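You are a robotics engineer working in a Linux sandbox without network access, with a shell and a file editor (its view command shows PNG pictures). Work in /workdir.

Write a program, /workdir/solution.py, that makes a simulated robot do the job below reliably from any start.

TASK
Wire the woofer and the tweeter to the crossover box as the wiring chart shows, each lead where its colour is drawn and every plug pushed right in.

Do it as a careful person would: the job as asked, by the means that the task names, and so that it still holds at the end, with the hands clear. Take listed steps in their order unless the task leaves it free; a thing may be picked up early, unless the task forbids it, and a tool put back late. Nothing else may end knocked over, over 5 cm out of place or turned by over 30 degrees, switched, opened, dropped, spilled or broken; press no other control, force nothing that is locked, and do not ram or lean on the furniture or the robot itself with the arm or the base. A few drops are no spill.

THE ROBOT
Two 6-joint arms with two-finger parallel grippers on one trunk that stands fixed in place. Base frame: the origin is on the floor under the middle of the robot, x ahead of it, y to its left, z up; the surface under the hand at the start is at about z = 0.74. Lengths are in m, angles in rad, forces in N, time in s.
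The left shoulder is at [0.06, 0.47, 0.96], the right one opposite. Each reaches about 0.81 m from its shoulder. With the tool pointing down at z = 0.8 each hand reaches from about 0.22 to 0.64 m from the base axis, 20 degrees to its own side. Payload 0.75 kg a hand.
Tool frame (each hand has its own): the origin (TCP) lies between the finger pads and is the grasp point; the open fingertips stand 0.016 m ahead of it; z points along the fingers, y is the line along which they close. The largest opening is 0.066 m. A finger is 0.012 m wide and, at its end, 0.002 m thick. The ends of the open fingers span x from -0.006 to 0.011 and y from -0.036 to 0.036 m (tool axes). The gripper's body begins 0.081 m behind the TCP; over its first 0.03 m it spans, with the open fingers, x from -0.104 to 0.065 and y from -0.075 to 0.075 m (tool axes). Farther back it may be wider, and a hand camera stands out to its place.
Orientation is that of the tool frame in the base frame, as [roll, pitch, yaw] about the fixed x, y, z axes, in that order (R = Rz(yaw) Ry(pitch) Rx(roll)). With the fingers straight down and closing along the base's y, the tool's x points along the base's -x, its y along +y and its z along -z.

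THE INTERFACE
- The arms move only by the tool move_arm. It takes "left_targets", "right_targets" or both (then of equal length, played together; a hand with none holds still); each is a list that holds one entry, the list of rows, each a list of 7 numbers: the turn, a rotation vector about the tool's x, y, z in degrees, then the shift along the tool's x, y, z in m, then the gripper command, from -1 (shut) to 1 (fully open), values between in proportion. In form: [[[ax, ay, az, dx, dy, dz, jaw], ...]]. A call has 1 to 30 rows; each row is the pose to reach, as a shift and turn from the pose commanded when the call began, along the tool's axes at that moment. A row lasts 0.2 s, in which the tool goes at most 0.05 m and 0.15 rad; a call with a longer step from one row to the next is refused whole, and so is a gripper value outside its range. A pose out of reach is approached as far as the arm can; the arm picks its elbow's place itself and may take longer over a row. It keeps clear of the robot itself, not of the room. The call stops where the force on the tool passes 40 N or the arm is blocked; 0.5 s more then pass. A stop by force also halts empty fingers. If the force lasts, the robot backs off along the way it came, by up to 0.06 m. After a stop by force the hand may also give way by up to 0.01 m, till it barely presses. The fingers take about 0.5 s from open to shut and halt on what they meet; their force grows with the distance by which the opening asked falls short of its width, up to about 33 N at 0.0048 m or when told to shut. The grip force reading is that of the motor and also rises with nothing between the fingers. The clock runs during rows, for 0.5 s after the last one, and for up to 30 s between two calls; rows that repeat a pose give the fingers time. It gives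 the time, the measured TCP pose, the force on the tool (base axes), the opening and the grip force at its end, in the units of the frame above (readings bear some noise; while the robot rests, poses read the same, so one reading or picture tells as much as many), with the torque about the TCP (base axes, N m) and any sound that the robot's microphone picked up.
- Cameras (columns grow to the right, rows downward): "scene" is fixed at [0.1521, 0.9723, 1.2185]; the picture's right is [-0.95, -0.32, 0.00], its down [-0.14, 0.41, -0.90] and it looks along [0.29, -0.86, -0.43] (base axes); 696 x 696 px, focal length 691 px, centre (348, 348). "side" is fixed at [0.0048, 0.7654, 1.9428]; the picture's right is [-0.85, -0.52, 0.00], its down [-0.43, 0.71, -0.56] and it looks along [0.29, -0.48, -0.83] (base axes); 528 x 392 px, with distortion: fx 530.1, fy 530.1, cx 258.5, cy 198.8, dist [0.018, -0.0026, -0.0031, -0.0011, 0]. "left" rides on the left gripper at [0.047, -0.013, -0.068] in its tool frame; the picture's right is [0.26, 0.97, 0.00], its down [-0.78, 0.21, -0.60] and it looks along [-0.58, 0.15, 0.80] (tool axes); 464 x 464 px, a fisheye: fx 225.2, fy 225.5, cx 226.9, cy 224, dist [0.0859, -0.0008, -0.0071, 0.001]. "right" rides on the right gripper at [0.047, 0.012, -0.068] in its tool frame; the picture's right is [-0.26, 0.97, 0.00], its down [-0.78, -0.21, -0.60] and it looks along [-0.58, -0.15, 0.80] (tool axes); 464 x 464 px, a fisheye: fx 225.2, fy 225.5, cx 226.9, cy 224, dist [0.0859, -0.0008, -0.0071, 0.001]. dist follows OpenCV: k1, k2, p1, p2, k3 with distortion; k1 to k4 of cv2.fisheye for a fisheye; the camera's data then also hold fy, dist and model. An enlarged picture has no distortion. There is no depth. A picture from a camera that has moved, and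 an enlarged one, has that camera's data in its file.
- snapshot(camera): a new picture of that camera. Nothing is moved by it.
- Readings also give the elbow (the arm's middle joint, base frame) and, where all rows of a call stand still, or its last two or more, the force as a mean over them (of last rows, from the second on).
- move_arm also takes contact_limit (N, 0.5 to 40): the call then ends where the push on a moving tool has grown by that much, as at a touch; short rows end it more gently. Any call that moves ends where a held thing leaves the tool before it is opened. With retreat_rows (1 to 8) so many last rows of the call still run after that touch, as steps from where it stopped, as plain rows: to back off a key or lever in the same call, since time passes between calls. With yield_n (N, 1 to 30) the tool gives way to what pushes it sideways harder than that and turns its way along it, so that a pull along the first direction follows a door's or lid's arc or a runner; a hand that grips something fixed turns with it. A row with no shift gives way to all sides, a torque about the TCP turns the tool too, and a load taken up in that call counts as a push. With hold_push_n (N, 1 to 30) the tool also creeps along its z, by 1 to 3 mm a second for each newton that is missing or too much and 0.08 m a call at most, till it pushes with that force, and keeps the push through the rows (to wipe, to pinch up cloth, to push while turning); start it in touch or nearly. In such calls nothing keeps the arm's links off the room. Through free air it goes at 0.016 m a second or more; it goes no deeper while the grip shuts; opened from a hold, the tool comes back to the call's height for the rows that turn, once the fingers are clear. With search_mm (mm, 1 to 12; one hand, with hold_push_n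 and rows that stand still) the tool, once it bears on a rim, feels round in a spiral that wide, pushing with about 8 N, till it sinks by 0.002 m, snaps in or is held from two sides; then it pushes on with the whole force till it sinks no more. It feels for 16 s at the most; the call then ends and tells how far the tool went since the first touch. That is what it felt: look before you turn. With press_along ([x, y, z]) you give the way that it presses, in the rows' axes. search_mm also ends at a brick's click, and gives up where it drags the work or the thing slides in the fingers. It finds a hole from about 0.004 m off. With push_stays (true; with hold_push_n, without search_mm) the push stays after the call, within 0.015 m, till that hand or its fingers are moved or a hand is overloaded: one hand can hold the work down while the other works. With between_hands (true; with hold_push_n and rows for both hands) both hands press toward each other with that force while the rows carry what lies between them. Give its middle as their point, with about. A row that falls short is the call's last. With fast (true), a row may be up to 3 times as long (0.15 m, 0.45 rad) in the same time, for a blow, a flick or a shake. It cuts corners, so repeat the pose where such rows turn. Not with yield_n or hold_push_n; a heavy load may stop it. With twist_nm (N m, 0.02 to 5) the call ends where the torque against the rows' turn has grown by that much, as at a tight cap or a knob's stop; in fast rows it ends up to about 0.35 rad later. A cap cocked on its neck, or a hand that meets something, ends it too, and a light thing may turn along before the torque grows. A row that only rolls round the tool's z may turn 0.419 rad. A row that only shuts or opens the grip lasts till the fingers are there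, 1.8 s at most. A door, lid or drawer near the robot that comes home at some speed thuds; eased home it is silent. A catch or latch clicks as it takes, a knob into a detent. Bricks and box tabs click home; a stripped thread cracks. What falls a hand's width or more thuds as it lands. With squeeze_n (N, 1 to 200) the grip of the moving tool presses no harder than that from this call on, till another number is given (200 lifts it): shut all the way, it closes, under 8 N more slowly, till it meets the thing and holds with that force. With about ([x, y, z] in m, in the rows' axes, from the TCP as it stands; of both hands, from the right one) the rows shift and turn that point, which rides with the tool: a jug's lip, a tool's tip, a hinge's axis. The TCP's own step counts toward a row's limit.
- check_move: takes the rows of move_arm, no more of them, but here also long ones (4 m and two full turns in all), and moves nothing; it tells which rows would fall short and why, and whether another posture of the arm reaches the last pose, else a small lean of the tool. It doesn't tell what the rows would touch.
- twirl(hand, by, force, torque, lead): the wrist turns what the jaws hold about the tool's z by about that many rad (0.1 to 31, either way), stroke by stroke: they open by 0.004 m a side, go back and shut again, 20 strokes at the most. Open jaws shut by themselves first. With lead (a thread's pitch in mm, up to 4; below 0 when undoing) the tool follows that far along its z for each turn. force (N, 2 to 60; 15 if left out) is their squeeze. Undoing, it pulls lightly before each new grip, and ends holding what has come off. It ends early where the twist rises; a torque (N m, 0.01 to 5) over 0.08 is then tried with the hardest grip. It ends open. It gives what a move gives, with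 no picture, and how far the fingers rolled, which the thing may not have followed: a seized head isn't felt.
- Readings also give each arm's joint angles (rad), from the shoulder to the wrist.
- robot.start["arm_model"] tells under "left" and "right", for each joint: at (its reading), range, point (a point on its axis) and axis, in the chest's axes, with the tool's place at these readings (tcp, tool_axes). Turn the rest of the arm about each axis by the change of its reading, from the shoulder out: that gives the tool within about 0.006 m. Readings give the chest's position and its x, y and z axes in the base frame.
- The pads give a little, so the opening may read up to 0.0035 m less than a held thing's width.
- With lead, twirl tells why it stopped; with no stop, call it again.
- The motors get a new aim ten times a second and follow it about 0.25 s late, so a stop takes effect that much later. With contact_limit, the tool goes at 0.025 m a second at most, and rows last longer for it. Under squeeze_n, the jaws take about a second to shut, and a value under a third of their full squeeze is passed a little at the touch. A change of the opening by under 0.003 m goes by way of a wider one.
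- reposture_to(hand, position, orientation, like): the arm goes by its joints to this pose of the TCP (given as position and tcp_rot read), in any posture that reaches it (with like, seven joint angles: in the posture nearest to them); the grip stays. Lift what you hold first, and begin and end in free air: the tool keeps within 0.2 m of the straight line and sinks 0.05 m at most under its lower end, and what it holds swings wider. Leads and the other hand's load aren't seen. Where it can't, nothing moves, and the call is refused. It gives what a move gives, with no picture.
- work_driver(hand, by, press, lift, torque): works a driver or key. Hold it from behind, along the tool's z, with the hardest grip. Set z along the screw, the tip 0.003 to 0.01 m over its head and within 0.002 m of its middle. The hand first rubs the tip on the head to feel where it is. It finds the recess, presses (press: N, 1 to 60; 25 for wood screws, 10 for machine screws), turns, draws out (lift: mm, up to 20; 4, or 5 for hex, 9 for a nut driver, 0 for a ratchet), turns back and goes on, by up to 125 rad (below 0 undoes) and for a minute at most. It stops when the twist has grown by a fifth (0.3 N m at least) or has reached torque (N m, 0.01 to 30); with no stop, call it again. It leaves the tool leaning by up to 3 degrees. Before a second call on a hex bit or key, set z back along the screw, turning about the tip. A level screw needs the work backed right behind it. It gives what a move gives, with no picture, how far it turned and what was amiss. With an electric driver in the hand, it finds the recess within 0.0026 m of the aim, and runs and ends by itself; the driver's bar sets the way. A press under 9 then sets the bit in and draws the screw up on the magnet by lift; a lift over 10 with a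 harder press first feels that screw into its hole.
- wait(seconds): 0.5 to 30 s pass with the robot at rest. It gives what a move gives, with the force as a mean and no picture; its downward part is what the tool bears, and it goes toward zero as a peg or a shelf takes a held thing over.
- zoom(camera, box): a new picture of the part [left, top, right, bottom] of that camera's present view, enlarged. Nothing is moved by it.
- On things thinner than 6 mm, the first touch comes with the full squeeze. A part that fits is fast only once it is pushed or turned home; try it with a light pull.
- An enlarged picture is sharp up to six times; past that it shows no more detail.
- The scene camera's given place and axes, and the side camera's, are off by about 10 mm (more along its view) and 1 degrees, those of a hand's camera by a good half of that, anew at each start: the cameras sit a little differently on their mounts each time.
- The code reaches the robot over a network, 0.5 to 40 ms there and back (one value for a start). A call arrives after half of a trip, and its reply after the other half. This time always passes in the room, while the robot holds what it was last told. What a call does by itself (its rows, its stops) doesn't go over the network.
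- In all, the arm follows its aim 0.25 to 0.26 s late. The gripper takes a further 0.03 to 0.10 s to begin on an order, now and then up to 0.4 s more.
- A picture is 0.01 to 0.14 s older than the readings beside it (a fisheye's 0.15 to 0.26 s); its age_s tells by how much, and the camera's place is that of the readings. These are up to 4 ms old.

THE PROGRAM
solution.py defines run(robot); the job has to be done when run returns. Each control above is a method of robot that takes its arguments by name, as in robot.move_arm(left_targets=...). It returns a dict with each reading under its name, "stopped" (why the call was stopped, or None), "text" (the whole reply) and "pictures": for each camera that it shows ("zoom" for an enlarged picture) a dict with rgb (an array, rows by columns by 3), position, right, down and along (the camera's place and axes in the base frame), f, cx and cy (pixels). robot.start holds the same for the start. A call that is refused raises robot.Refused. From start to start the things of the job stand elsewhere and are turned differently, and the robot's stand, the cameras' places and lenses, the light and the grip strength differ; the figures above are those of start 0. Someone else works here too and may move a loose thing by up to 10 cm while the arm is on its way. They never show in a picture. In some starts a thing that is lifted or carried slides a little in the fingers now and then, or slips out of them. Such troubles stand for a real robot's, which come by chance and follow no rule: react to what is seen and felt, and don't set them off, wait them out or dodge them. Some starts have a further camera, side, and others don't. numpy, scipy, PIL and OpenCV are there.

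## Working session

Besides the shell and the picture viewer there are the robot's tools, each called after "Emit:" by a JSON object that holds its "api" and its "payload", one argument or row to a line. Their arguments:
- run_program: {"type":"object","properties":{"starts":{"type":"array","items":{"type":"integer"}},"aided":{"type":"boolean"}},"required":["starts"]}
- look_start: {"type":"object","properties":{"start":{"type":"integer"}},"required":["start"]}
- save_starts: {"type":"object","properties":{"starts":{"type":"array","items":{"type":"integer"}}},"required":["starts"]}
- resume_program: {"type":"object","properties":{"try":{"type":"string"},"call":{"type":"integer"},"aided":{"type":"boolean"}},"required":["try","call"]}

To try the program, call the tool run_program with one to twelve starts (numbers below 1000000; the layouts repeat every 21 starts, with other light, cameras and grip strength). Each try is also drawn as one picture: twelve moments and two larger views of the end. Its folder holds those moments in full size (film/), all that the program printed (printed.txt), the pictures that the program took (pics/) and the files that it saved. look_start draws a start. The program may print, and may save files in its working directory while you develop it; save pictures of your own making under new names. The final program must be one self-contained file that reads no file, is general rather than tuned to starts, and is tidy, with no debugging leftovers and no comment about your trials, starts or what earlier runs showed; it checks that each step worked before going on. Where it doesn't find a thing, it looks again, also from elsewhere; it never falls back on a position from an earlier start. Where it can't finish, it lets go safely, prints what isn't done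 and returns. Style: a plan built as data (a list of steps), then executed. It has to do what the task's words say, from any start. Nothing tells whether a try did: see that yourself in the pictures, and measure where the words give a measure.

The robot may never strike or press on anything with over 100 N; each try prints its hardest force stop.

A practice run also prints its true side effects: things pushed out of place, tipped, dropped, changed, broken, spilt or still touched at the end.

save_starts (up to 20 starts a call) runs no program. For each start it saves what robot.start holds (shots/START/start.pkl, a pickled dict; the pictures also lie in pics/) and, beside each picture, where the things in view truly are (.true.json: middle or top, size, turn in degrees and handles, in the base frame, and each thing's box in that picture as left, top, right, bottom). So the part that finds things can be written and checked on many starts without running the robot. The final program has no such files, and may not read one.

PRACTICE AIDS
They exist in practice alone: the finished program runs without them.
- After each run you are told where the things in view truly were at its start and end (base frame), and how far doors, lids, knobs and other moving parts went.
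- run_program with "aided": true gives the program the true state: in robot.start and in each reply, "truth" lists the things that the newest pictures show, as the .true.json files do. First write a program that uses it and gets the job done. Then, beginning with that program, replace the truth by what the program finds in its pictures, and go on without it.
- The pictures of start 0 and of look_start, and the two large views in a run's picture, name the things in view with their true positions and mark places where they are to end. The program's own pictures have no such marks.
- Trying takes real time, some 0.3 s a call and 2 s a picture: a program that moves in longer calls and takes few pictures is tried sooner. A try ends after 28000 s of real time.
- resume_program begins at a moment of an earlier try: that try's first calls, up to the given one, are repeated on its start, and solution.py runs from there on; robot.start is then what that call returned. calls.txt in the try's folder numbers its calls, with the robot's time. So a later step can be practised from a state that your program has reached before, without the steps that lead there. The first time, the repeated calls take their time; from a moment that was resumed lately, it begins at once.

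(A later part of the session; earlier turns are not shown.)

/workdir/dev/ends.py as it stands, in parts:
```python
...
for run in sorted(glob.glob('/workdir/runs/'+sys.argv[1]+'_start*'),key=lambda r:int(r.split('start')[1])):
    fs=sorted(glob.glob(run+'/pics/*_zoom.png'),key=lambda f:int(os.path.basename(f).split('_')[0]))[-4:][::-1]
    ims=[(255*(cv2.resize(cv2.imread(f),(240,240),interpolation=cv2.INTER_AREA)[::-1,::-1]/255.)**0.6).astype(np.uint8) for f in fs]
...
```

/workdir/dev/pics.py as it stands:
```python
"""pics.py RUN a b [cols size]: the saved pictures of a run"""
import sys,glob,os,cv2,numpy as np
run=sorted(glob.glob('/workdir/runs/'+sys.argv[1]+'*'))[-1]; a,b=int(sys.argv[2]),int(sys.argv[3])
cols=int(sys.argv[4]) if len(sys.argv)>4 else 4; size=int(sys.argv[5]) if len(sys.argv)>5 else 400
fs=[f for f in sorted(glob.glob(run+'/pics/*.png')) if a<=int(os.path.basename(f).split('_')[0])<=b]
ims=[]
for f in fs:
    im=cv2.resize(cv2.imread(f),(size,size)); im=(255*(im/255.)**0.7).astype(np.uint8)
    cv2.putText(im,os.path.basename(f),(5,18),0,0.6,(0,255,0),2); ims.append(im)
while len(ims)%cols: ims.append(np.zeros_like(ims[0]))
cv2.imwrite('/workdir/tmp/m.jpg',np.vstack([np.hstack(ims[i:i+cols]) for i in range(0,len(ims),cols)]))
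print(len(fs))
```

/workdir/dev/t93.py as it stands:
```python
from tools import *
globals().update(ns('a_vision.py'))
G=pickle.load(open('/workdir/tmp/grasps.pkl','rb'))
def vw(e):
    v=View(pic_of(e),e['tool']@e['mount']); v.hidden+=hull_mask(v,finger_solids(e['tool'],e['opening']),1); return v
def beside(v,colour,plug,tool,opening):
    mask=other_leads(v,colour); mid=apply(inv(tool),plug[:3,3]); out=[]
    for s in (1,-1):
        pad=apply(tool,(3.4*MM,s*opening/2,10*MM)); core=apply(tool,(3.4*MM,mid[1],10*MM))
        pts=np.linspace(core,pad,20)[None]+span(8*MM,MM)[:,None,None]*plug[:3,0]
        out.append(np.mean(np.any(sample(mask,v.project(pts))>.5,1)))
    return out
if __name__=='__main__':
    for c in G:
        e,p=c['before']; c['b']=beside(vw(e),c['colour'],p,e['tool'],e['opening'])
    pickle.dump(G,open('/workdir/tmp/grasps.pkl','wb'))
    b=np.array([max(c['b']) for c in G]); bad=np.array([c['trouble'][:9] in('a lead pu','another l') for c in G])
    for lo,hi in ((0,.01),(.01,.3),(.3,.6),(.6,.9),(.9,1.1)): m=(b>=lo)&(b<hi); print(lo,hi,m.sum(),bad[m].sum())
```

View /workdir/tmp/m.jpg

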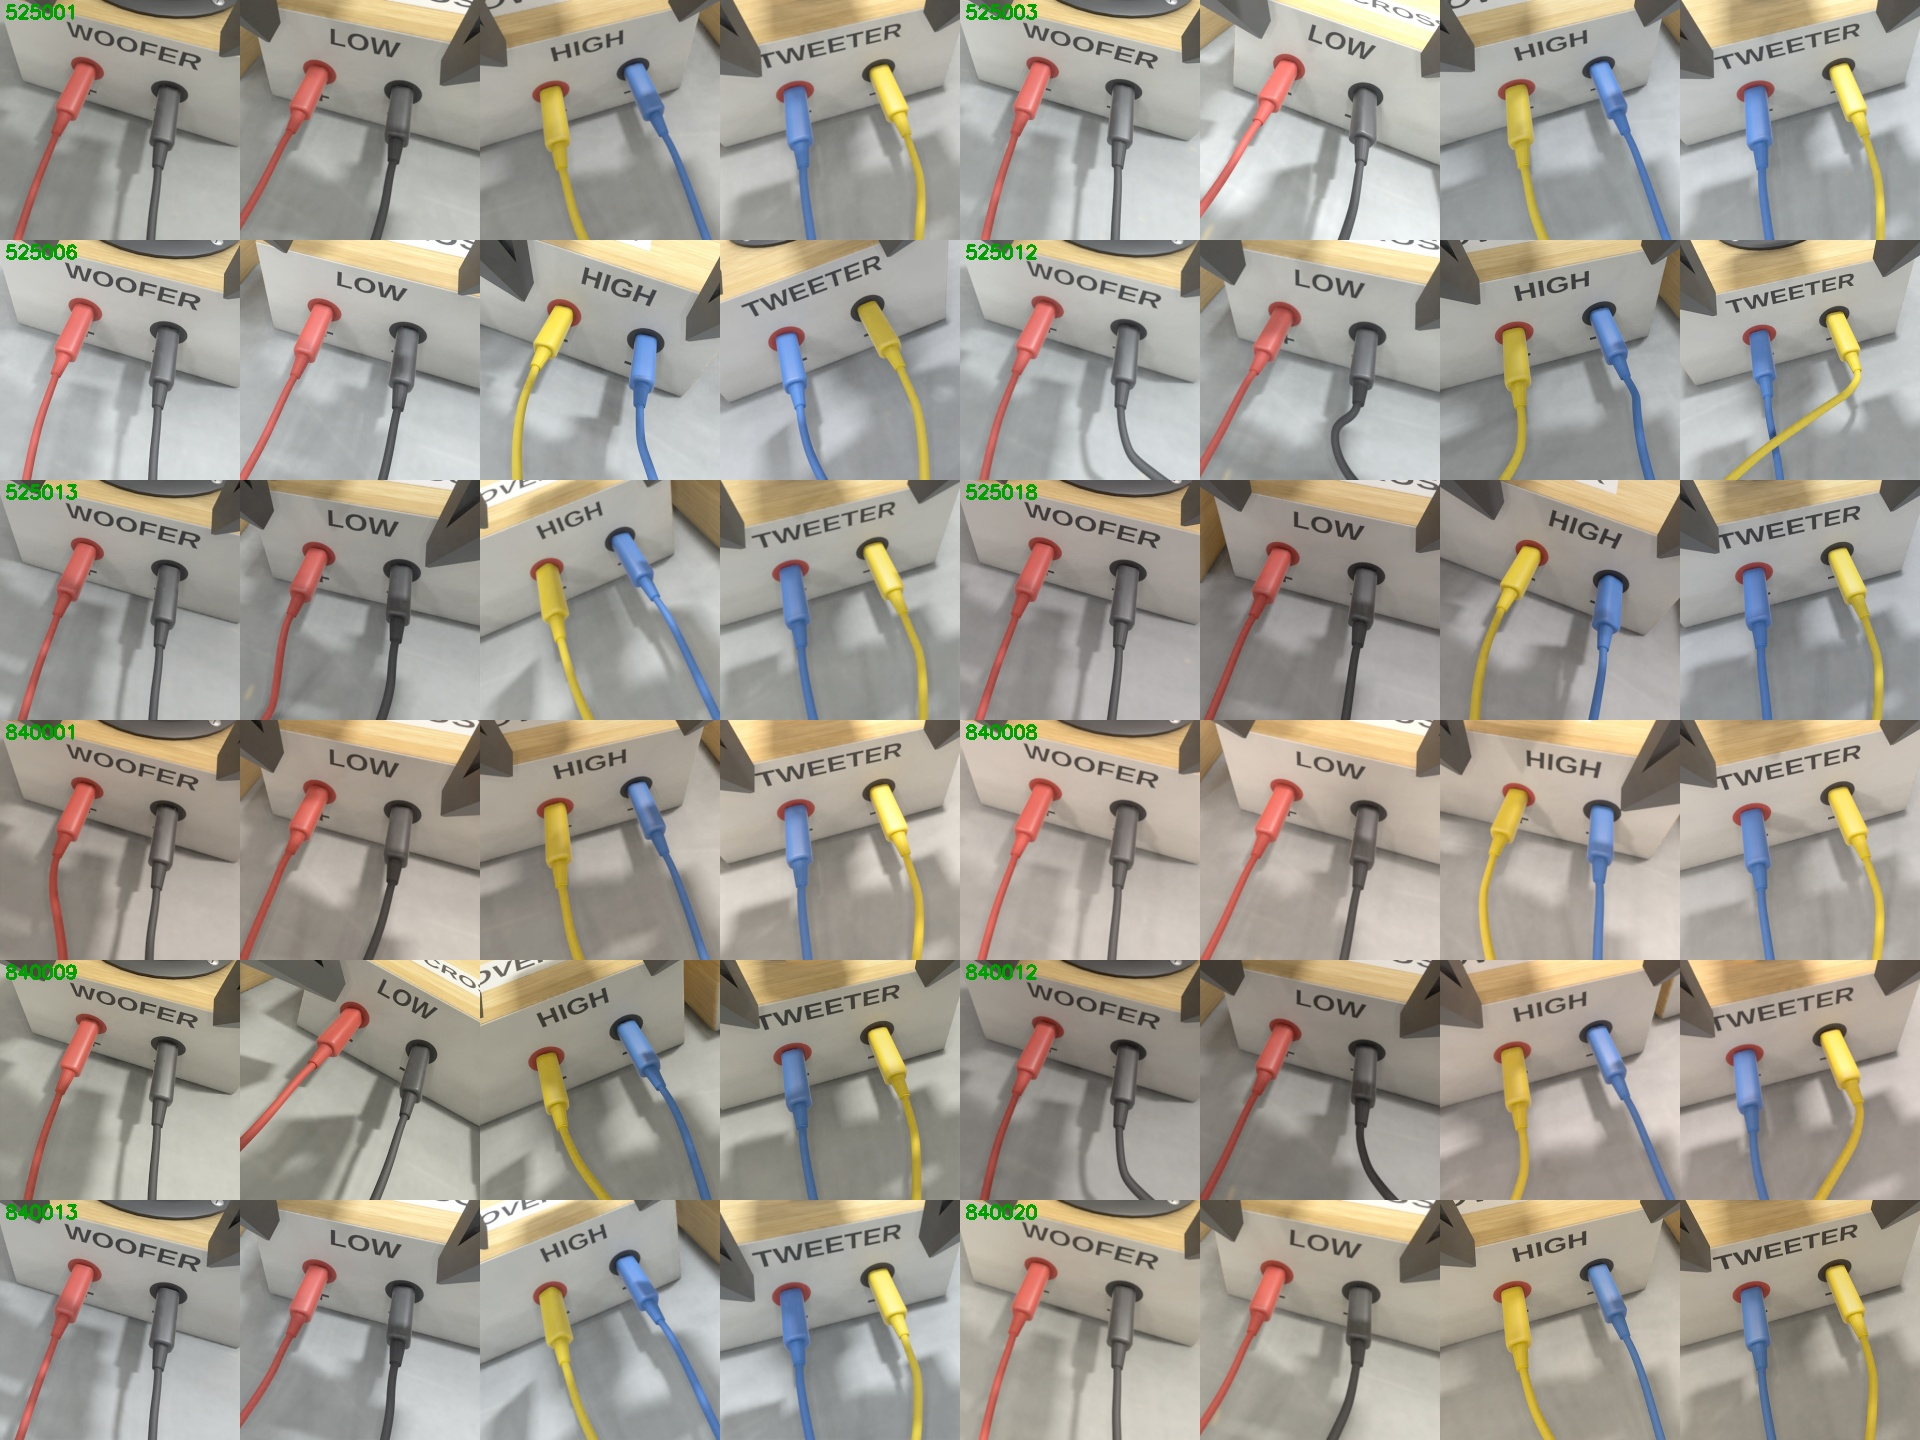

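```bash
cd /workdir/dev; ls ../runs/050_start525012/pics | grep png | tr '\n' ' ' | sed 's/_zoom.png//g'; echo; python3 pics.py 050_start525012 46 400 8 240; sed -n '/^# -.* an arm/,$p' b_arm.py
```

```text
000_left.png 000_right.png 000_scene.png 000_side.png 002_left.png 005_right.png 007 008 011 012 016 017 019 020 024 027 031 036 040 044 048_left.png 050_left.png 053_left.png 057_right.png 061 066 069 077 087 090 114 116 119 123 127 133 145 147 170 172 176 180 187 199 201 223 225 228 232 235 241 251 253 275 278 280 284 288 290 292 294 298 302 306 313 319 323 327 330 349 353 356 362 372 374 397 399 403 406 414 423 425 446 448 452 455 463 480 482 503 505 509 513 517 520 523 527 531 535 549 553 557 560 563 566 570 574 579 592 594 597 599 603 611 626_right.png 629_right.png 632_left.png 635_right.png 638_left.png 640_left.png 643 647 650 652 660 669 671 694 696 698 700 702 704 707 709 
57
# ---------------------------------------------------------------- an arm

JOINTS = [0, 1, 3, 4, 5, 6]
FRICTION = np.array([2.5, 16, 6.5, 2, 3, 2]) * 1e-3
FRICTION_TORQUES = np.array([0.5, 1.8, 2.1, 0.25, 1.4, 0.1])
STIFFNESS = np.array([170, 265, 300, 70, 150, 30])
FULL_OPENING = 66 * MM
WRIST = 0.2
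HAND_DOWN = np.diag([-1.0, 1, -1, 1])


def hand_pose(position, yaw=0.0, pitch=0.0, lean=0.0):
    """The fingers down, then pitched ahead, leant about the heading, and turned to it."""
    return level(position, yaw) @ pose(turn=(lean, 0, 0)) @ pose(turn=(0, -pitch, 0)) @ HAND_DOWN


def shifted(T, by):
    return pose(by) @ T


def drawn_up(tool, height):
    """The tool, drawn back along its fingers till it is that much higher."""
    return tool @ pose((0, 0, height / tool[2, 2]))


def jaw_for(opening):
    return float(min(1, 2 * opening / FULL_OPENING - 1))


def between(start, goal, pace, turn_pace):
    """Even steps from start (left out) to goal."""
    shift, turn = goal[:3, 3] - start[:3, 3], turn_of(inv(start) @ goal)
    count = max(1, int(np.ceil(max(np.linalg.norm(shift) / pace, np.linalg.norm(turn) / turn_pace))))
    return [shifted(start @ pose(turn=turn * k / count), shift * k / count) for k in range(1, count + 1)]


class Arm:
    """An arm with its camera. Poses are the tool's true ones, as far as the joints' offsets are known."""

    def __init__(self, robot, side):
        self.robot, self.side = robot, side
        self.outward = 1 if side == "left" else -1
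        model, chest = robot.start["arm_model"][side], np.array(robot.start["chest position"])
        self.zero = np.array(model["at"])[JOINTS]
        self.limits = np.array(model["range"])[JOINTS]
        self.points = np.array(model["point"])[JOINTS] + chest
        self.axes = unit(np.array(model["axis"])[JOINTS])
        self.tool_zero = pose(model["tcp"] + chest, Rotation.from_matrix(np.transpose(model["tool_axes"])).as_rotvec())
        turn = Rotation.from_euler("xyz", [-36.6, 0, 90 - 14.8 * self.outward], degrees=True)
        self.mount = pose(MM * np.array([47.4, -12.5 * self.outward, -67.5]), turn.as_rotvec())
        self.lens = View(robot.start["pictures"][side], np.eye(4))
        self.offsets = np.zeros(6)
        self.sag = np.zeros(6)
        self.friction = FRICTION.copy()
        self.heading = np.zeros(6)
        self.jaw = 1.0
        self.take(robot.start)
        self.command = self.read_pose

    def forward(self, angles):
        """The tool's pose at these joint angles, and its Jacobian."""
        T, axes, points = np.eye(4), [], []
        for axis, point, angle in zip(self.axes, self.points, angles - self.zero):
            axes.append(T[:3, :3] @ axis)
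            points.append(apply(T, point))
            link = pose(turn=axis * angle)
            link[:3, 3] = point - link[:3, :3] @ point
            T = T @ link
        T = T @ self.tool_zero
        return T, np.r_[np.cross(axes, T[:3, 3] - points).T, np.transpose(axes)]

    def inverse(self, goal, angles):
        """The joint angles for a pose, sought from the given ones."""
        for _ in range(30):
            T, slope = self.forward(angles)
            miss = np.r_[goal[:3, 3] - T[:3, 3], turn_of(goal @ inv(T))]
            if np.abs(miss).max() < 1e-5:
                break
            step = np.linalg.solve(slope.T @ slope + 1e-5 * np.eye(6), slope.T @ miss)
            angles = angles + step / max(1, np.abs(step).max() / 0.4)
        return angles

    def take(self, reply):
        self.reply = reply
        turn = Rotation.from_euler("xyz", reply[self.side + "_tcp_rot"])
        self.read_pose = pose(reply[self.side + "_position"], turn.as_rotvec())
        self.read = self.inverse(self.read_pose, np.array(reply[self.side + "_joint angles"])[JOINTS])
        self.opening = reply[self.side + "_grip_width"]

    @property
    def tool(self):
        return self.forward(self.read + self.offsets)[0]

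    @property
    def force(self):
        return np.array(self.reply.get(self.side + "_mean force", self.reply[self.side + "_wrist_force"]))

    @property
    def tug(self):
        """How hard something pulls at the tool, beyond what the joints' friction can show."""
        slope = self.forward(self.read)[1].T / FRICTION_TORQUES[:, None]
        shares = slope @ np.r_[self.force, self.reply[self.side + "_torque"]]
        return np.linalg.norm(np.linalg.pinv(slope[:, :3]) @ (shares - np.clip(shares, -1, 1)))

    def send(self, commands, rest=0):
        """Plays commanded poses, then rests for so many rows."""
        path = [self.command]
        for command in commands:
            path += between(path[-1], command, 0.045, 0.135)
        path = path[1:] + path[-1:] * rest
        for first in range(0, len(path), 30):
            steps = [inv(self.command) @ T for T in path[first:first + 30]]
            rows = [[*(turn_of(T) / DEG).tolist(), *T[:3, 3].tolist(), self.jaw] for T in steps]
            self.take(self.robot.move_arm(**{self.side + "_targets": [rows]}))
            self.command = self.command @ steps[-1]
            note("send", side=self.side, command=self.command, read=self.read, reply=self.reply, n=len(rows))  #DEV
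            if self.reply["stopped"]:
                self.command, self.heading = self.read_pose, np.zeros(6)
                raise Trouble(f"the {self.side} arm {self.reply['stopped']}")
            if "out of reach" in self.reply["text"]:
                self.command = self.forward(self.read + self.sag + self.heading * self.friction)[0]
                raise Trouble(f"the {self.side} arm fell short")

    def orders(self, goals, pace):
        """The commands that lead through the goals, each joint led by as much as friction holds it back."""
        angles, at, commands = self.read + self.offsets, self.tool, []
        for goal in goals:
            for T in between(at, goal, pace, max(3 * pace, 0.03)):
                before, angles = angles, self.inverse(T, angles)
                self.heading = np.where(np.abs(angles - before) > 4e-4, np.sign(angles - before), self.heading)
                led = angles - self.offsets + self.sag + self.heading * self.friction
                commands.append(self.forward(np.clip(led, *(self.limits + (0.03, -0.03)).T))[0])
            at = goal
        return commands

    def go(self, *goals, opening=None, pace=0.03, rest=2, gain=1.0, free=True):
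        """Moves along straight lines through the goals, and learns that share of how far the joints lag."""
        if opening is not None:
            self.jaw = jaw_for(opening)
        heading, read = self.heading, self.read
        self.send(self.orders(goals, pace), rest)
        if free and abs(self.force[2]) > 13:
            what = "bears on something" if self.force[2] > 0 else "is held down"
            self.relax(self.sag)
            raise Trouble(f"the {self.side} hand {what}")
        lag = self.inverse(self.command, self.read) - self.read
        short = (lag - self.sag) * self.heading - self.friction
        if np.abs(self.read - read).max() < 0.03:
            learnt = self.friction + (heading * self.heading < 0) * short * [0.1, 0.4, 0.2, 0.1, 0.1, 0.1]
            self.friction = np.clip(learnt, FRICTION / 2, FRICTION * 1.6)
        self.sag = self.sag + gain * (lag - self.heading * self.friction - self.sag)
        note("go", side=self.side, goal=goals[-1], tool=self.tool, heading=self.heading, lag=lag, friction=self.friction, want=self.inverse(goals[-1], self.read + self.offsets) - self.offsets, read=self.read, sag=self.sag)  #DEV

    def give_way(self, load):
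        """Eases the joints' lead by as much as takes this load off the tool."""
        self.sag = self.sag + self.forward(self.read)[1][:3].T @ load / STIFFNESS

    def relax(self, sag):
        """Stops pressing: the arm stays where it is, with the sag that it had in free air."""
        self.sag, self.heading = sag, np.zeros(6)
        self.send([self.forward(self.read + sag)[0]], 1)

    def posture(self, goal):
        """The joint angles for a pose, with the elbow up and the wrist bent down."""
        way = apply(goal, (0, 0, -WRIST)) - self.points[1]
        waist = -self.outward * np.arctan2(way[1], way[0])
        roll = waist + self.outward * np.arctan2(-goal[0, 1], goal[1, 1])
        angles = self.inverse(goal, np.array([waist, 0.3, 1.5, 0, 1.1, roll]))
        return (angles + np.pi) % (2 * np.pi) - np.pi

    def strain(self, goal):
        """0 for a pose that the arm takes with ease, over 1 for one that it should not try."""
        stretch = (np.linalg.norm(apply(goal, (0, 0, -WRIST)) - self.points[1]) - 0.55) / 0.045
        if stretch > 1.3:
            return (2 * stretch) ** 2
        angles = self.posture(goal) - self.offsets
        room = np.minimum(angles - self.limits[:, 0], self.limits[:, 1] - angles).min()
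        return max(0, stretch, (0.5 - angles[4]) / 0.35, (0.3 - room) / 0.25, (0.13 - room) / 0.05) ** 2

    def route(self, goal, height):
        """The poses that lead up to that height and across to above the goal, turning the way that the joints can."""
        start = self.tool
        first, last = (shifted(T, (0, 0, max(0, height - T[2, 3]))) for T in (start, goal))
        goals = [first]
        if np.linalg.norm(turn_of(inv(start) @ goal)) > 0.6:
            for share in (0.25, 0.5, 0.75):
                goals.append(self.forward((self.read + self.offsets) * (1 - share) + self.posture(last) * share)[0])
                goals[-1][:3, 3] = first[:3, 3] * (1 - share) + last[:3, 3] * share
        return goals + [last]

    def travel(self, goal, height, opening=None, rest=2):
        """Goes up to that height, across, and down to the goal."""
        goals = self.route(goal, height)
        if apart(self.tool, goals[-1]) > 0.1 and goal[2, 3] < height - 0.02:
            self.go(*goals, opening=opening, rest=1)
            goals = []
        self.go(*goals, goal, opening=opening, rest=rest)

    def grip(self, opening):
        self.jaw = jaw_for(opening)
        self.send([self.command], 2)

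    def look(self, at=None, size=0.0):
        """A new view from the hand's camera, enlarged to size about a point if one is given."""
        place = self.tool @ self.mount
        if at is None:
            picture = self.robot.snapshot(camera=self.side)["pictures"][self.side]
        else:
            half = np.clip(self.lens.focal[0] * size / 2 / np.linalg.norm(at - place[:3, 3]), 40, 150)
            middle = np.clip(self.lens.pixels(apply(inv(place), at)), half, len(self.lens.rgb) - half)
            box = np.r_[middle - half, middle + half].round().astype(int).tolist()
            picture = self.robot.zoom(camera=self.side, box=box)["pictures"]["zoom"]
        view = View(picture, place)
        view.hidden += hull_mask(view, finger_solids(self.tool, self.opening), 1)
        note("look", side=self.side, view=view, tool=self.tool, read=self.read, opening=self.opening, mount=self.mount, offsets=self.offsets)  #DEV
        return view
```

View /workdir/tmp/m.jpg

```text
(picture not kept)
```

```bash
cd /workdir/dev; sed -n '/^# -.* holds and leads/,$p' c_bench.py
```

```text
# ---------------------------------------------------------------- holds and leads

CABLE_LENGTH = 0.33
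BEND = 0.057
TAIL = 25 * MM
AJAR = 25 * MM
SEATED = pose((-FRONT, 0, 0))
HAND_BODY = MM * np.array([[x, side * y, -81] for x, y in ((-104, 25), (-20, 75), (20, 75), (65, 25))
                           for side in (1, -1)])


@dataclass
class Hold:
    """How the plug for a socket is taken and held."""
    cost: float
    arm: Arm
    index: int
    taken: np.ndarray  # its pose in the tool frame as meant; plug is that as last seen
    lean: float = 0.0  # its roll in the socket
    skew: float = 0.0  # how far the shutting fingers turn it on the table
    opening: float = AJAR

    def __post_init__(self):
        self.plug = self.taken

    def tool_at(self, plug):
        return plug @ pose(turn=(0, 0, self.skew)) @ inv(self.taken)


def easiest(holds):
    return min(holds, key=lambda hold: hold.cost)


def plug_in_hand(pitch, back=2 * MM):
    """A plug's pose in the frame of a tool that takes it from the table at this pitch, so far behind its middle."""
    pad = np.array([3.4 * MM, 0, 16 * MM - (5.6 * MM - 5.2 * MM * np.sin(pitch)) / np.cos(pitch)])
    return pose(pad) @ inv(hand_pose((-back, 0, 0), pitch=pitch))


def squared_up(plug):
    """A plug's pose in the tool frame once the shut fingers have set it straight."""
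    return pose(plug[:3, 3] * [1, 0, 1]) @ inv(hand_pose((0, 0, 0), pitch=np.arctan2(plug[2, 0], -plug[0, 0])))


def lying(T):
    """The pose of a plug, set flat on the table."""
    return level([*T[:2, 3], TABLE + HALF_WIDTH], yaw_of(T))


def hand_points(tool, opening):
    """Points all over the fingers and the body of a hand."""
    fingers = finger_solids(tool, opening)
    between_corners = [(share * solid[:, None] + (1 - share) * solid[None]).reshape(-1, 3)
                       for solid in fingers[:2] for share in (0.15, 0.3, 0.45)]
    return np.concatenate([*between_corners, *fingers[2:], apply(tool, HAND_BODY)])


def room_by_plugs(points, plugs):
    """The least distance from these points to the barrels of these plugs."""
    gaps = [1.0]
    for plug in plugs:
        x, y, z = apply(inv(plug), points).T
        gaps.append(np.linalg.norm([x - np.clip(x, -0.016, 0.011), y, z], axis=0).min() - HALF_WIDTH)
    return min(gaps)


def even_curve(first, second, bulge):
    """A lead's line from the middle of one plug to that of the other, where both keep their directions."""
    t = np.linspace(0, 1, 60)[:, None]
    knots = [apply(T, (-back, 0, 0)) for T, back in ((first, TAIL), (first, bulge), (second, bulge), (second, TAIL))]
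    cable = np.c_[(1 - t) ** 3, 3 * t * (1 - t) ** 2, 3 * t ** 2 * (1 - t), t ** 3] @ knots
    return np.r_[np.linspace(first[:3, 3], cable[0], 6), cable, np.linspace(cable[-1], second[:3, 3], 6)]


def swung_curve(plugged, loose, bulge):
    """The same where one plug is in its socket: the lead bends once behind that one, and swings the other into line."""
    end = apply(inv(plugged), loose[:3, 3])
    ends = np.array([-TAIL, complex(end[0], abs(end[1]))])
    middle = complex(-bulge, 0.24 * abs(end[1]))
    touches = np.angle(ends - middle) + np.arccos(np.minimum(1, BEND / np.abs(ends - middle))) * (-1, 1)
    bend = middle + BEND * np.exp(1j * np.linspace(touches[0], touches[1] - 2 * np.pi, 40))
    line = np.r_[np.linspace(0, ends[0], 6), np.linspace(ends[0], bend[0], 25), bend,
                 np.linspace(bend[-1], ends[1], 40)]
    return apply(plugged, np.c_[line.real, line.imag * np.copysign(1, end[1]), np.zeros(len(line))])


def lead_line(first, second):
    """Where a lead with its plugs at these poses will lie, seen from above."""
    low, high = sorted((first, second), key=lambda T: T[2, 3])
    curve, length = (swung_curve, 0.39) if high[2, 3] - low[2, 3] > 0.02 else (even_curve, 0.37)
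    for bulge in np.arange(0.05, 0.3, 0.005):
        line = curve(high, low, bulge)
        if np.linalg.norm(np.diff(line, axis=0), axis=1).sum() > length:
            break
    pins = [np.linspace(end, end + TAIL * unit(end - behind), 6) for end, behind in (line[:2], line[:-3:-1])]
    return np.concatenate([line, *pins])[:, :2]


def clearance(plug, lines):
    """How far the middle of a plug is from the nearest of these lines."""
    return min((np.linalg.norm(line - plug[:2, 3], axis=1).min() for line in lines), default=1.0)


def nearness(plug, lines, reach):
    return np.exp(-(clearance(plug, lines) / reach) ** 2)


def wiring_order(chart, lies, goals):
    """The sockets in the order in which the leads get least in the way of the plugs still to be taken."""
    ends = {colour: [index for index in range(8) if chart[index] == colour] for colour in COLOURS}

    @cache
    def hindrance(index, colour, placed):
        line = lead_line(*(goals[end] if end in placed else lies[end] for end in ends[colour]))
        near = partial(nearness, lies[index], [line])
        in_loop = cv2.pointPolygonTest(cv2.convexHull(np.float32(line)), tuple(lies[index][:2, 3]), False) > 0
        if len(placed) < 2:
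            return 1.2 * near(0.04) + 0.35 * in_loop if placed else 0.5 * near(0.015)
        stretch = max(0, sum(apart(goals[index], goals[end]) for end in placed) - 0.25)
        return np.tanh(2.2 * near(0.035)) + 15 * stretch * in_loop

    @cache
    def best(done):
        choices = []
        for rank, index in enumerate(sorted(set(range(8)) - done)):
            cost = 0.02 * rank + sum(hindrance(index, colour, done & frozenset(ends[colour]))
                                     for colour in COLOURS if colour != chart[index])
            for twin in set(ends[chart[index]]) - done - {index}:
                uncrossed = (goals[index][1, 3] - lies[twin][1, 3]) * np.sign(twin - index)
                cost += 3 * max(0, apart(goals[index], lies[twin]) - 0.22) + 1.5 * np.clip(1 - uncrossed / 0.06, 0, 1.5)
            later, order = best(done | {index})
            choices.append((cost + later, [index] + order))
        return min(choices, default=(0, []))

    return best(frozenset())[1]
```

```bash
cd /workdir/dev; python3 pics.py 050_start525012 445 710 8 240
```

```text
53
```

View /workdir/tmp/m.jpg

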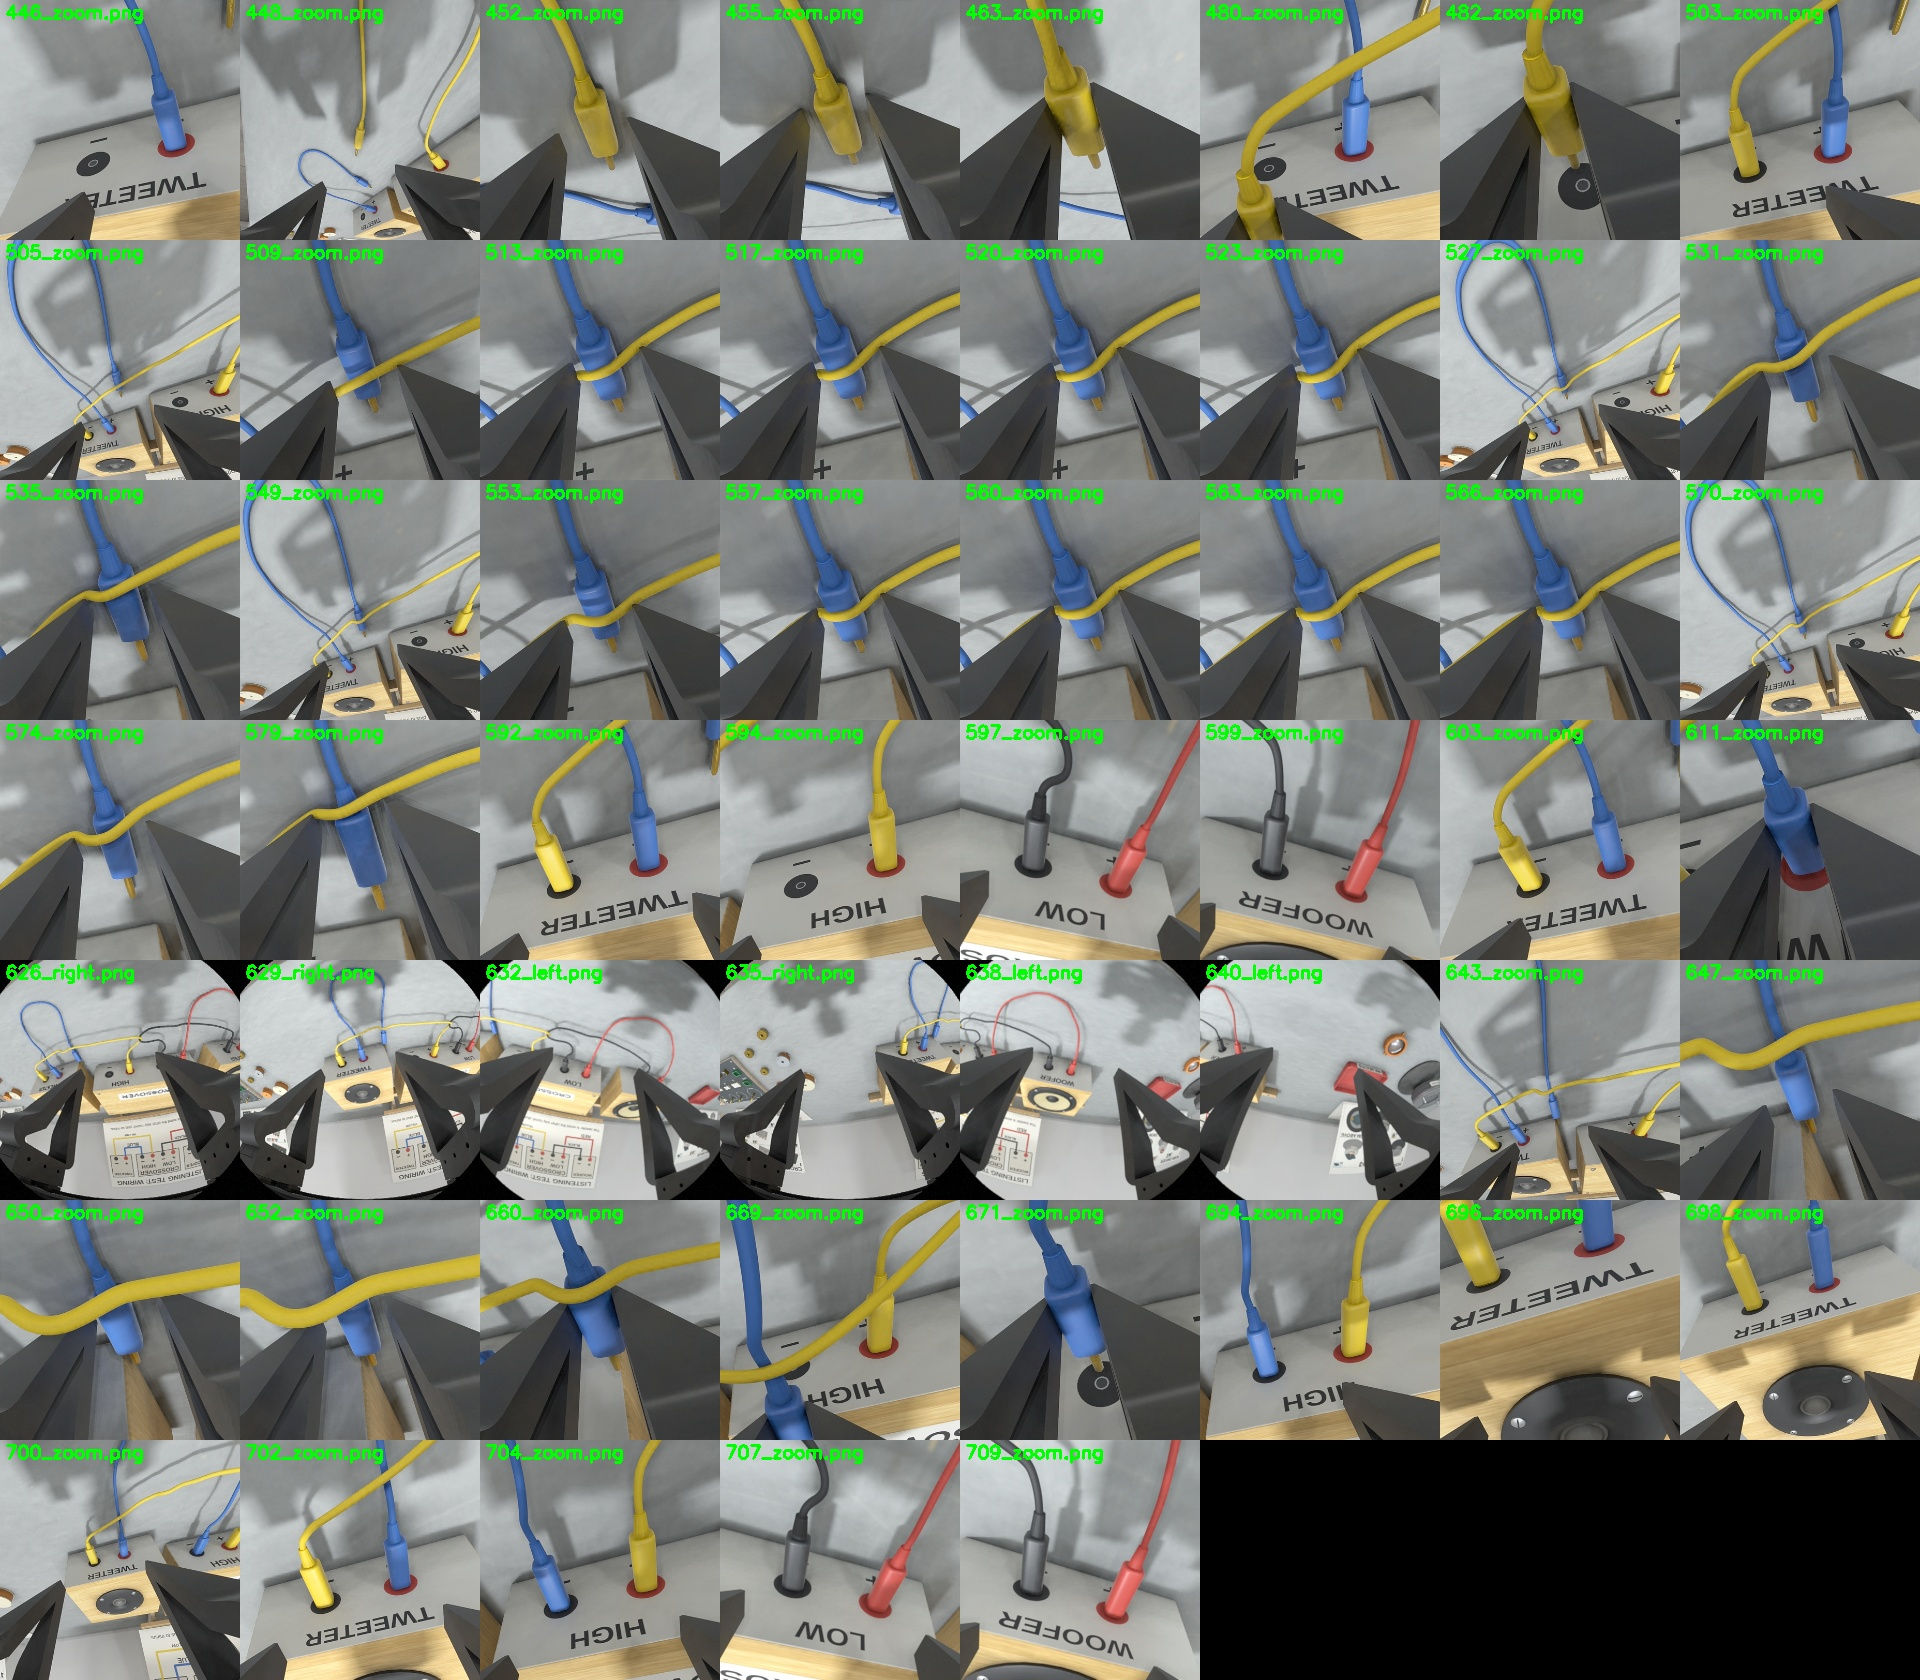

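```bash
cd /workdir/dev; cat x_link.py; cat t96.py | head -50; cat t94.py | head -50; cat tools.py; ls /workdir/shots | head -30; ls -d ../runs/04[2-5]*
```

```text
def wiring_order(chart, lies, goals):
    return [3, 4, 0, 1, 2, 6, 5, 7]
"""the forces round each pull-out"""
from tools import *
for run in sys.argv[1:]:
    L=loadlog(run); S=[e for e in L if e['kind']=='send']
    runs=[e for e in L if e['kind']=='step' and e['what']=='run']; calls={e['call'] for e in L if e['kind']=='step' and e['what'] in('run','push')}
    for e in runs:
        if e['call']+1 not in calls and e['call']+2 not in calls:
            ss=[s for s in S if e['call']<=s['call']<=e['call']+int(os.environ.get('N',2))]
            f=lambda s:np.array(s['reply'].get(s['side']+'_mean force',s['reply'][s['side']+'_wrist_force'])).round().astype(int)
            print(run[-3:],e['call'],ss[0]['side'],np.array(ss[0]['reply'][ss[0]['side']+'_position'])[:2],(e['tip']*1000).round(1),*[','.join(map(str,f(s))) for s in ss])
from t93 import *
print(np.histogram([c['grip']*1000 for c in G],np.arange(10,16.1,.25))[0])
sel=[c for c in G if max([c['grip']]+[a[0]['opening'] for a in c['after']])>0.012]
print(len(sel))
sel.sort(key=lambda c:-max([c['grip']]+[a[0]['opening'] for a in c['after']]))
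ims=[]
for c in sel[:24]:
    e,p=(c['after']+[c['before']])[0]; ims.append(draw(vw(e),text=f"{c['run']} {c['call']} {c['trouble'][:9]}\ngrip {c['grip']*1000:.1f} "+' '.join(f"{a[0]['opening']*1000:.1f}" for a in c['after'])+f" sk{c['hold']['skew']*57.3:.0f}",gamma=.6,k=.55))
montage(ims,6,255)
import sys, pickle, json, glob, os
sys.path.insert(0,'/workdir/dev')
from PIL import Image
import numpy as np, cv2
np.set_printoptions(linewidth=200,suppress=True,precision=2)
def loadpic(path):
    p=json.load(open(path+'.json')); p['rgb']=np.array(Image.open(path+'.png').convert('RGB')); return p
def given(p):
    T=np.eye(4); u,_,v=np.linalg.svd(np.array([p['right'],p['down'],p['along']],float).T); T[:3,:3]=u@v; T[:3,3]=p['position']; return T
def montage(ims,cols,size=464,out='/workdir/tmp/m.jpg'):
    o=[]
    for im in ims:
        im=np.clip(im,0,255).astype(np.uint8)
        if im.ndim==2: im=np.dstack([im]*3)
        h,w=im.shape[:2]; k=size/max(h,w)
        im=cv2.resize(im,(int(w*k),int(h*k)),interpolation=cv2.INTER_AREA if k<1 else cv2.INTER_CUBIC)
        c=np.zeros((size,size,3),np.uint8); c[:im.shape[0],:im.shape[1]]=im; o.append(c)
    while len(o)%cols: o.append(np.zeros_like(o[0]))
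    Image.fromarray(np.vstack([np.hstack(o[i:i+cols]) for i in range(0,len(o),cols)])).save(out,quality=88)
def draw(view,fits=(),hidden=None,text='',gamma=0.8,k=1):
    im=(255*np.clip(view.rgb/255,0,1)**gamma).astype(np.uint8).copy()
    if k!=1: im=cv2.resize(im,None,fx=k,fy=k,interpolation=cv2.INTER_CUBIC)
    if hidden is not None:
        cv2.drawContours(im,[(c*k).astype(np.int32) for c in cv2.findContours((hidden>.5).astype(np.uint8),cv2.RETR_LIST,cv2.CHAIN_APPROX_NONE)[0]],-1,(255,0,255),1)
    for f in fits:
        q=view.project(f.points@f.pose[:3,:3].T+f.pose[:3,3])*k
        for p,g,s in zip(q,f.good,f.seen):
            if np.all(np.abs(p)<5000): cv2.circle(im,(int((p[0]-.5)*16),int((p[1]-.5)*16)),14,(0,255,0) if g else (255,128,0) if s else (0,200,255),-1,cv2.LINE_AA,4)
    for i,t in enumerate(text.split('\n')): cv2.putText(im,t,(3,13+14*i),0,0.42,(0,0,0),3); cv2.putText(im,t,(3,13+14*i),0,0.42,(255,255,0),1)
    return im
def loadlog(run):
    L=pickle.load(open(f'/workdir/runs/{run}/log.pkl','rb'))
    return L
def pic_of(e):
    p=dict(e['pic']); p['rgb']=cv2.imdecode(p['rgb'],1); return p
def ns(*parts):
    import types
    m=types.ModuleType('ns_'+str(len(sys.modules))); sys.modules[m.__name__]=m; g=m.__dict__; g['note']=lambda *a,**k:None
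    for p in parts: exec(compile(open('/workdir/dev/'+p).read(),p,'exec'),g)
    return {k:v for k,v in g.items() if k[:2]!='__'}
def plot(series,xl,yl,title='',size=300,lines=False):
    im=np.full((size,size,3),255,np.uint8)
    f=lambda x,y:(int((x-xl[0])/(xl[1]-xl[0])*size),int(size-(y-yl[0])/(yl[1]-yl[0])*size))
    cv2.line(im,f(0,yl[0]),f(0,yl[1]),(180,)*3); cv2.line(im,f(xl[0],0),f(xl[1],0),(180,)*3); cv2.rectangle(im,(0,0),(size-1,size-1),(0,0,0))
    cols=[(255,0,0),(0,0,255),(0,160,0),(200,120,0),(160,0,160),(0,160,160)]
    for k,(X,Y) in enumerate(series):
        P=[f(np.clip(x,*xl),np.clip(y,*yl)) for x,y in zip(X,Y)]
        for p in P: cv2.circle(im,p,2,cols[k%6],-1)
        if lines: cv2.polylines(im,[np.array(P)],False,cols[k%6])
    cv2.putText(im,title,(3,12),0,.4,(0,0,0)); return im
0
1
10
11
12
13
14
15
16
17
18
19
2
20
3
4
5
6
7
8
9
../runs/042_start475
../runs/042_start480
../runs/042_start495
../runs/042_start496
../runs/043_start483
../runs/043_start485
../runs/043_start487
../runs/043_start490
../runs/044_start480
../runs/044_start484
../runs/044_start489
../runs/044_start493
../runs/044_start494
../runs/044_start501
../runs/045_start480
```

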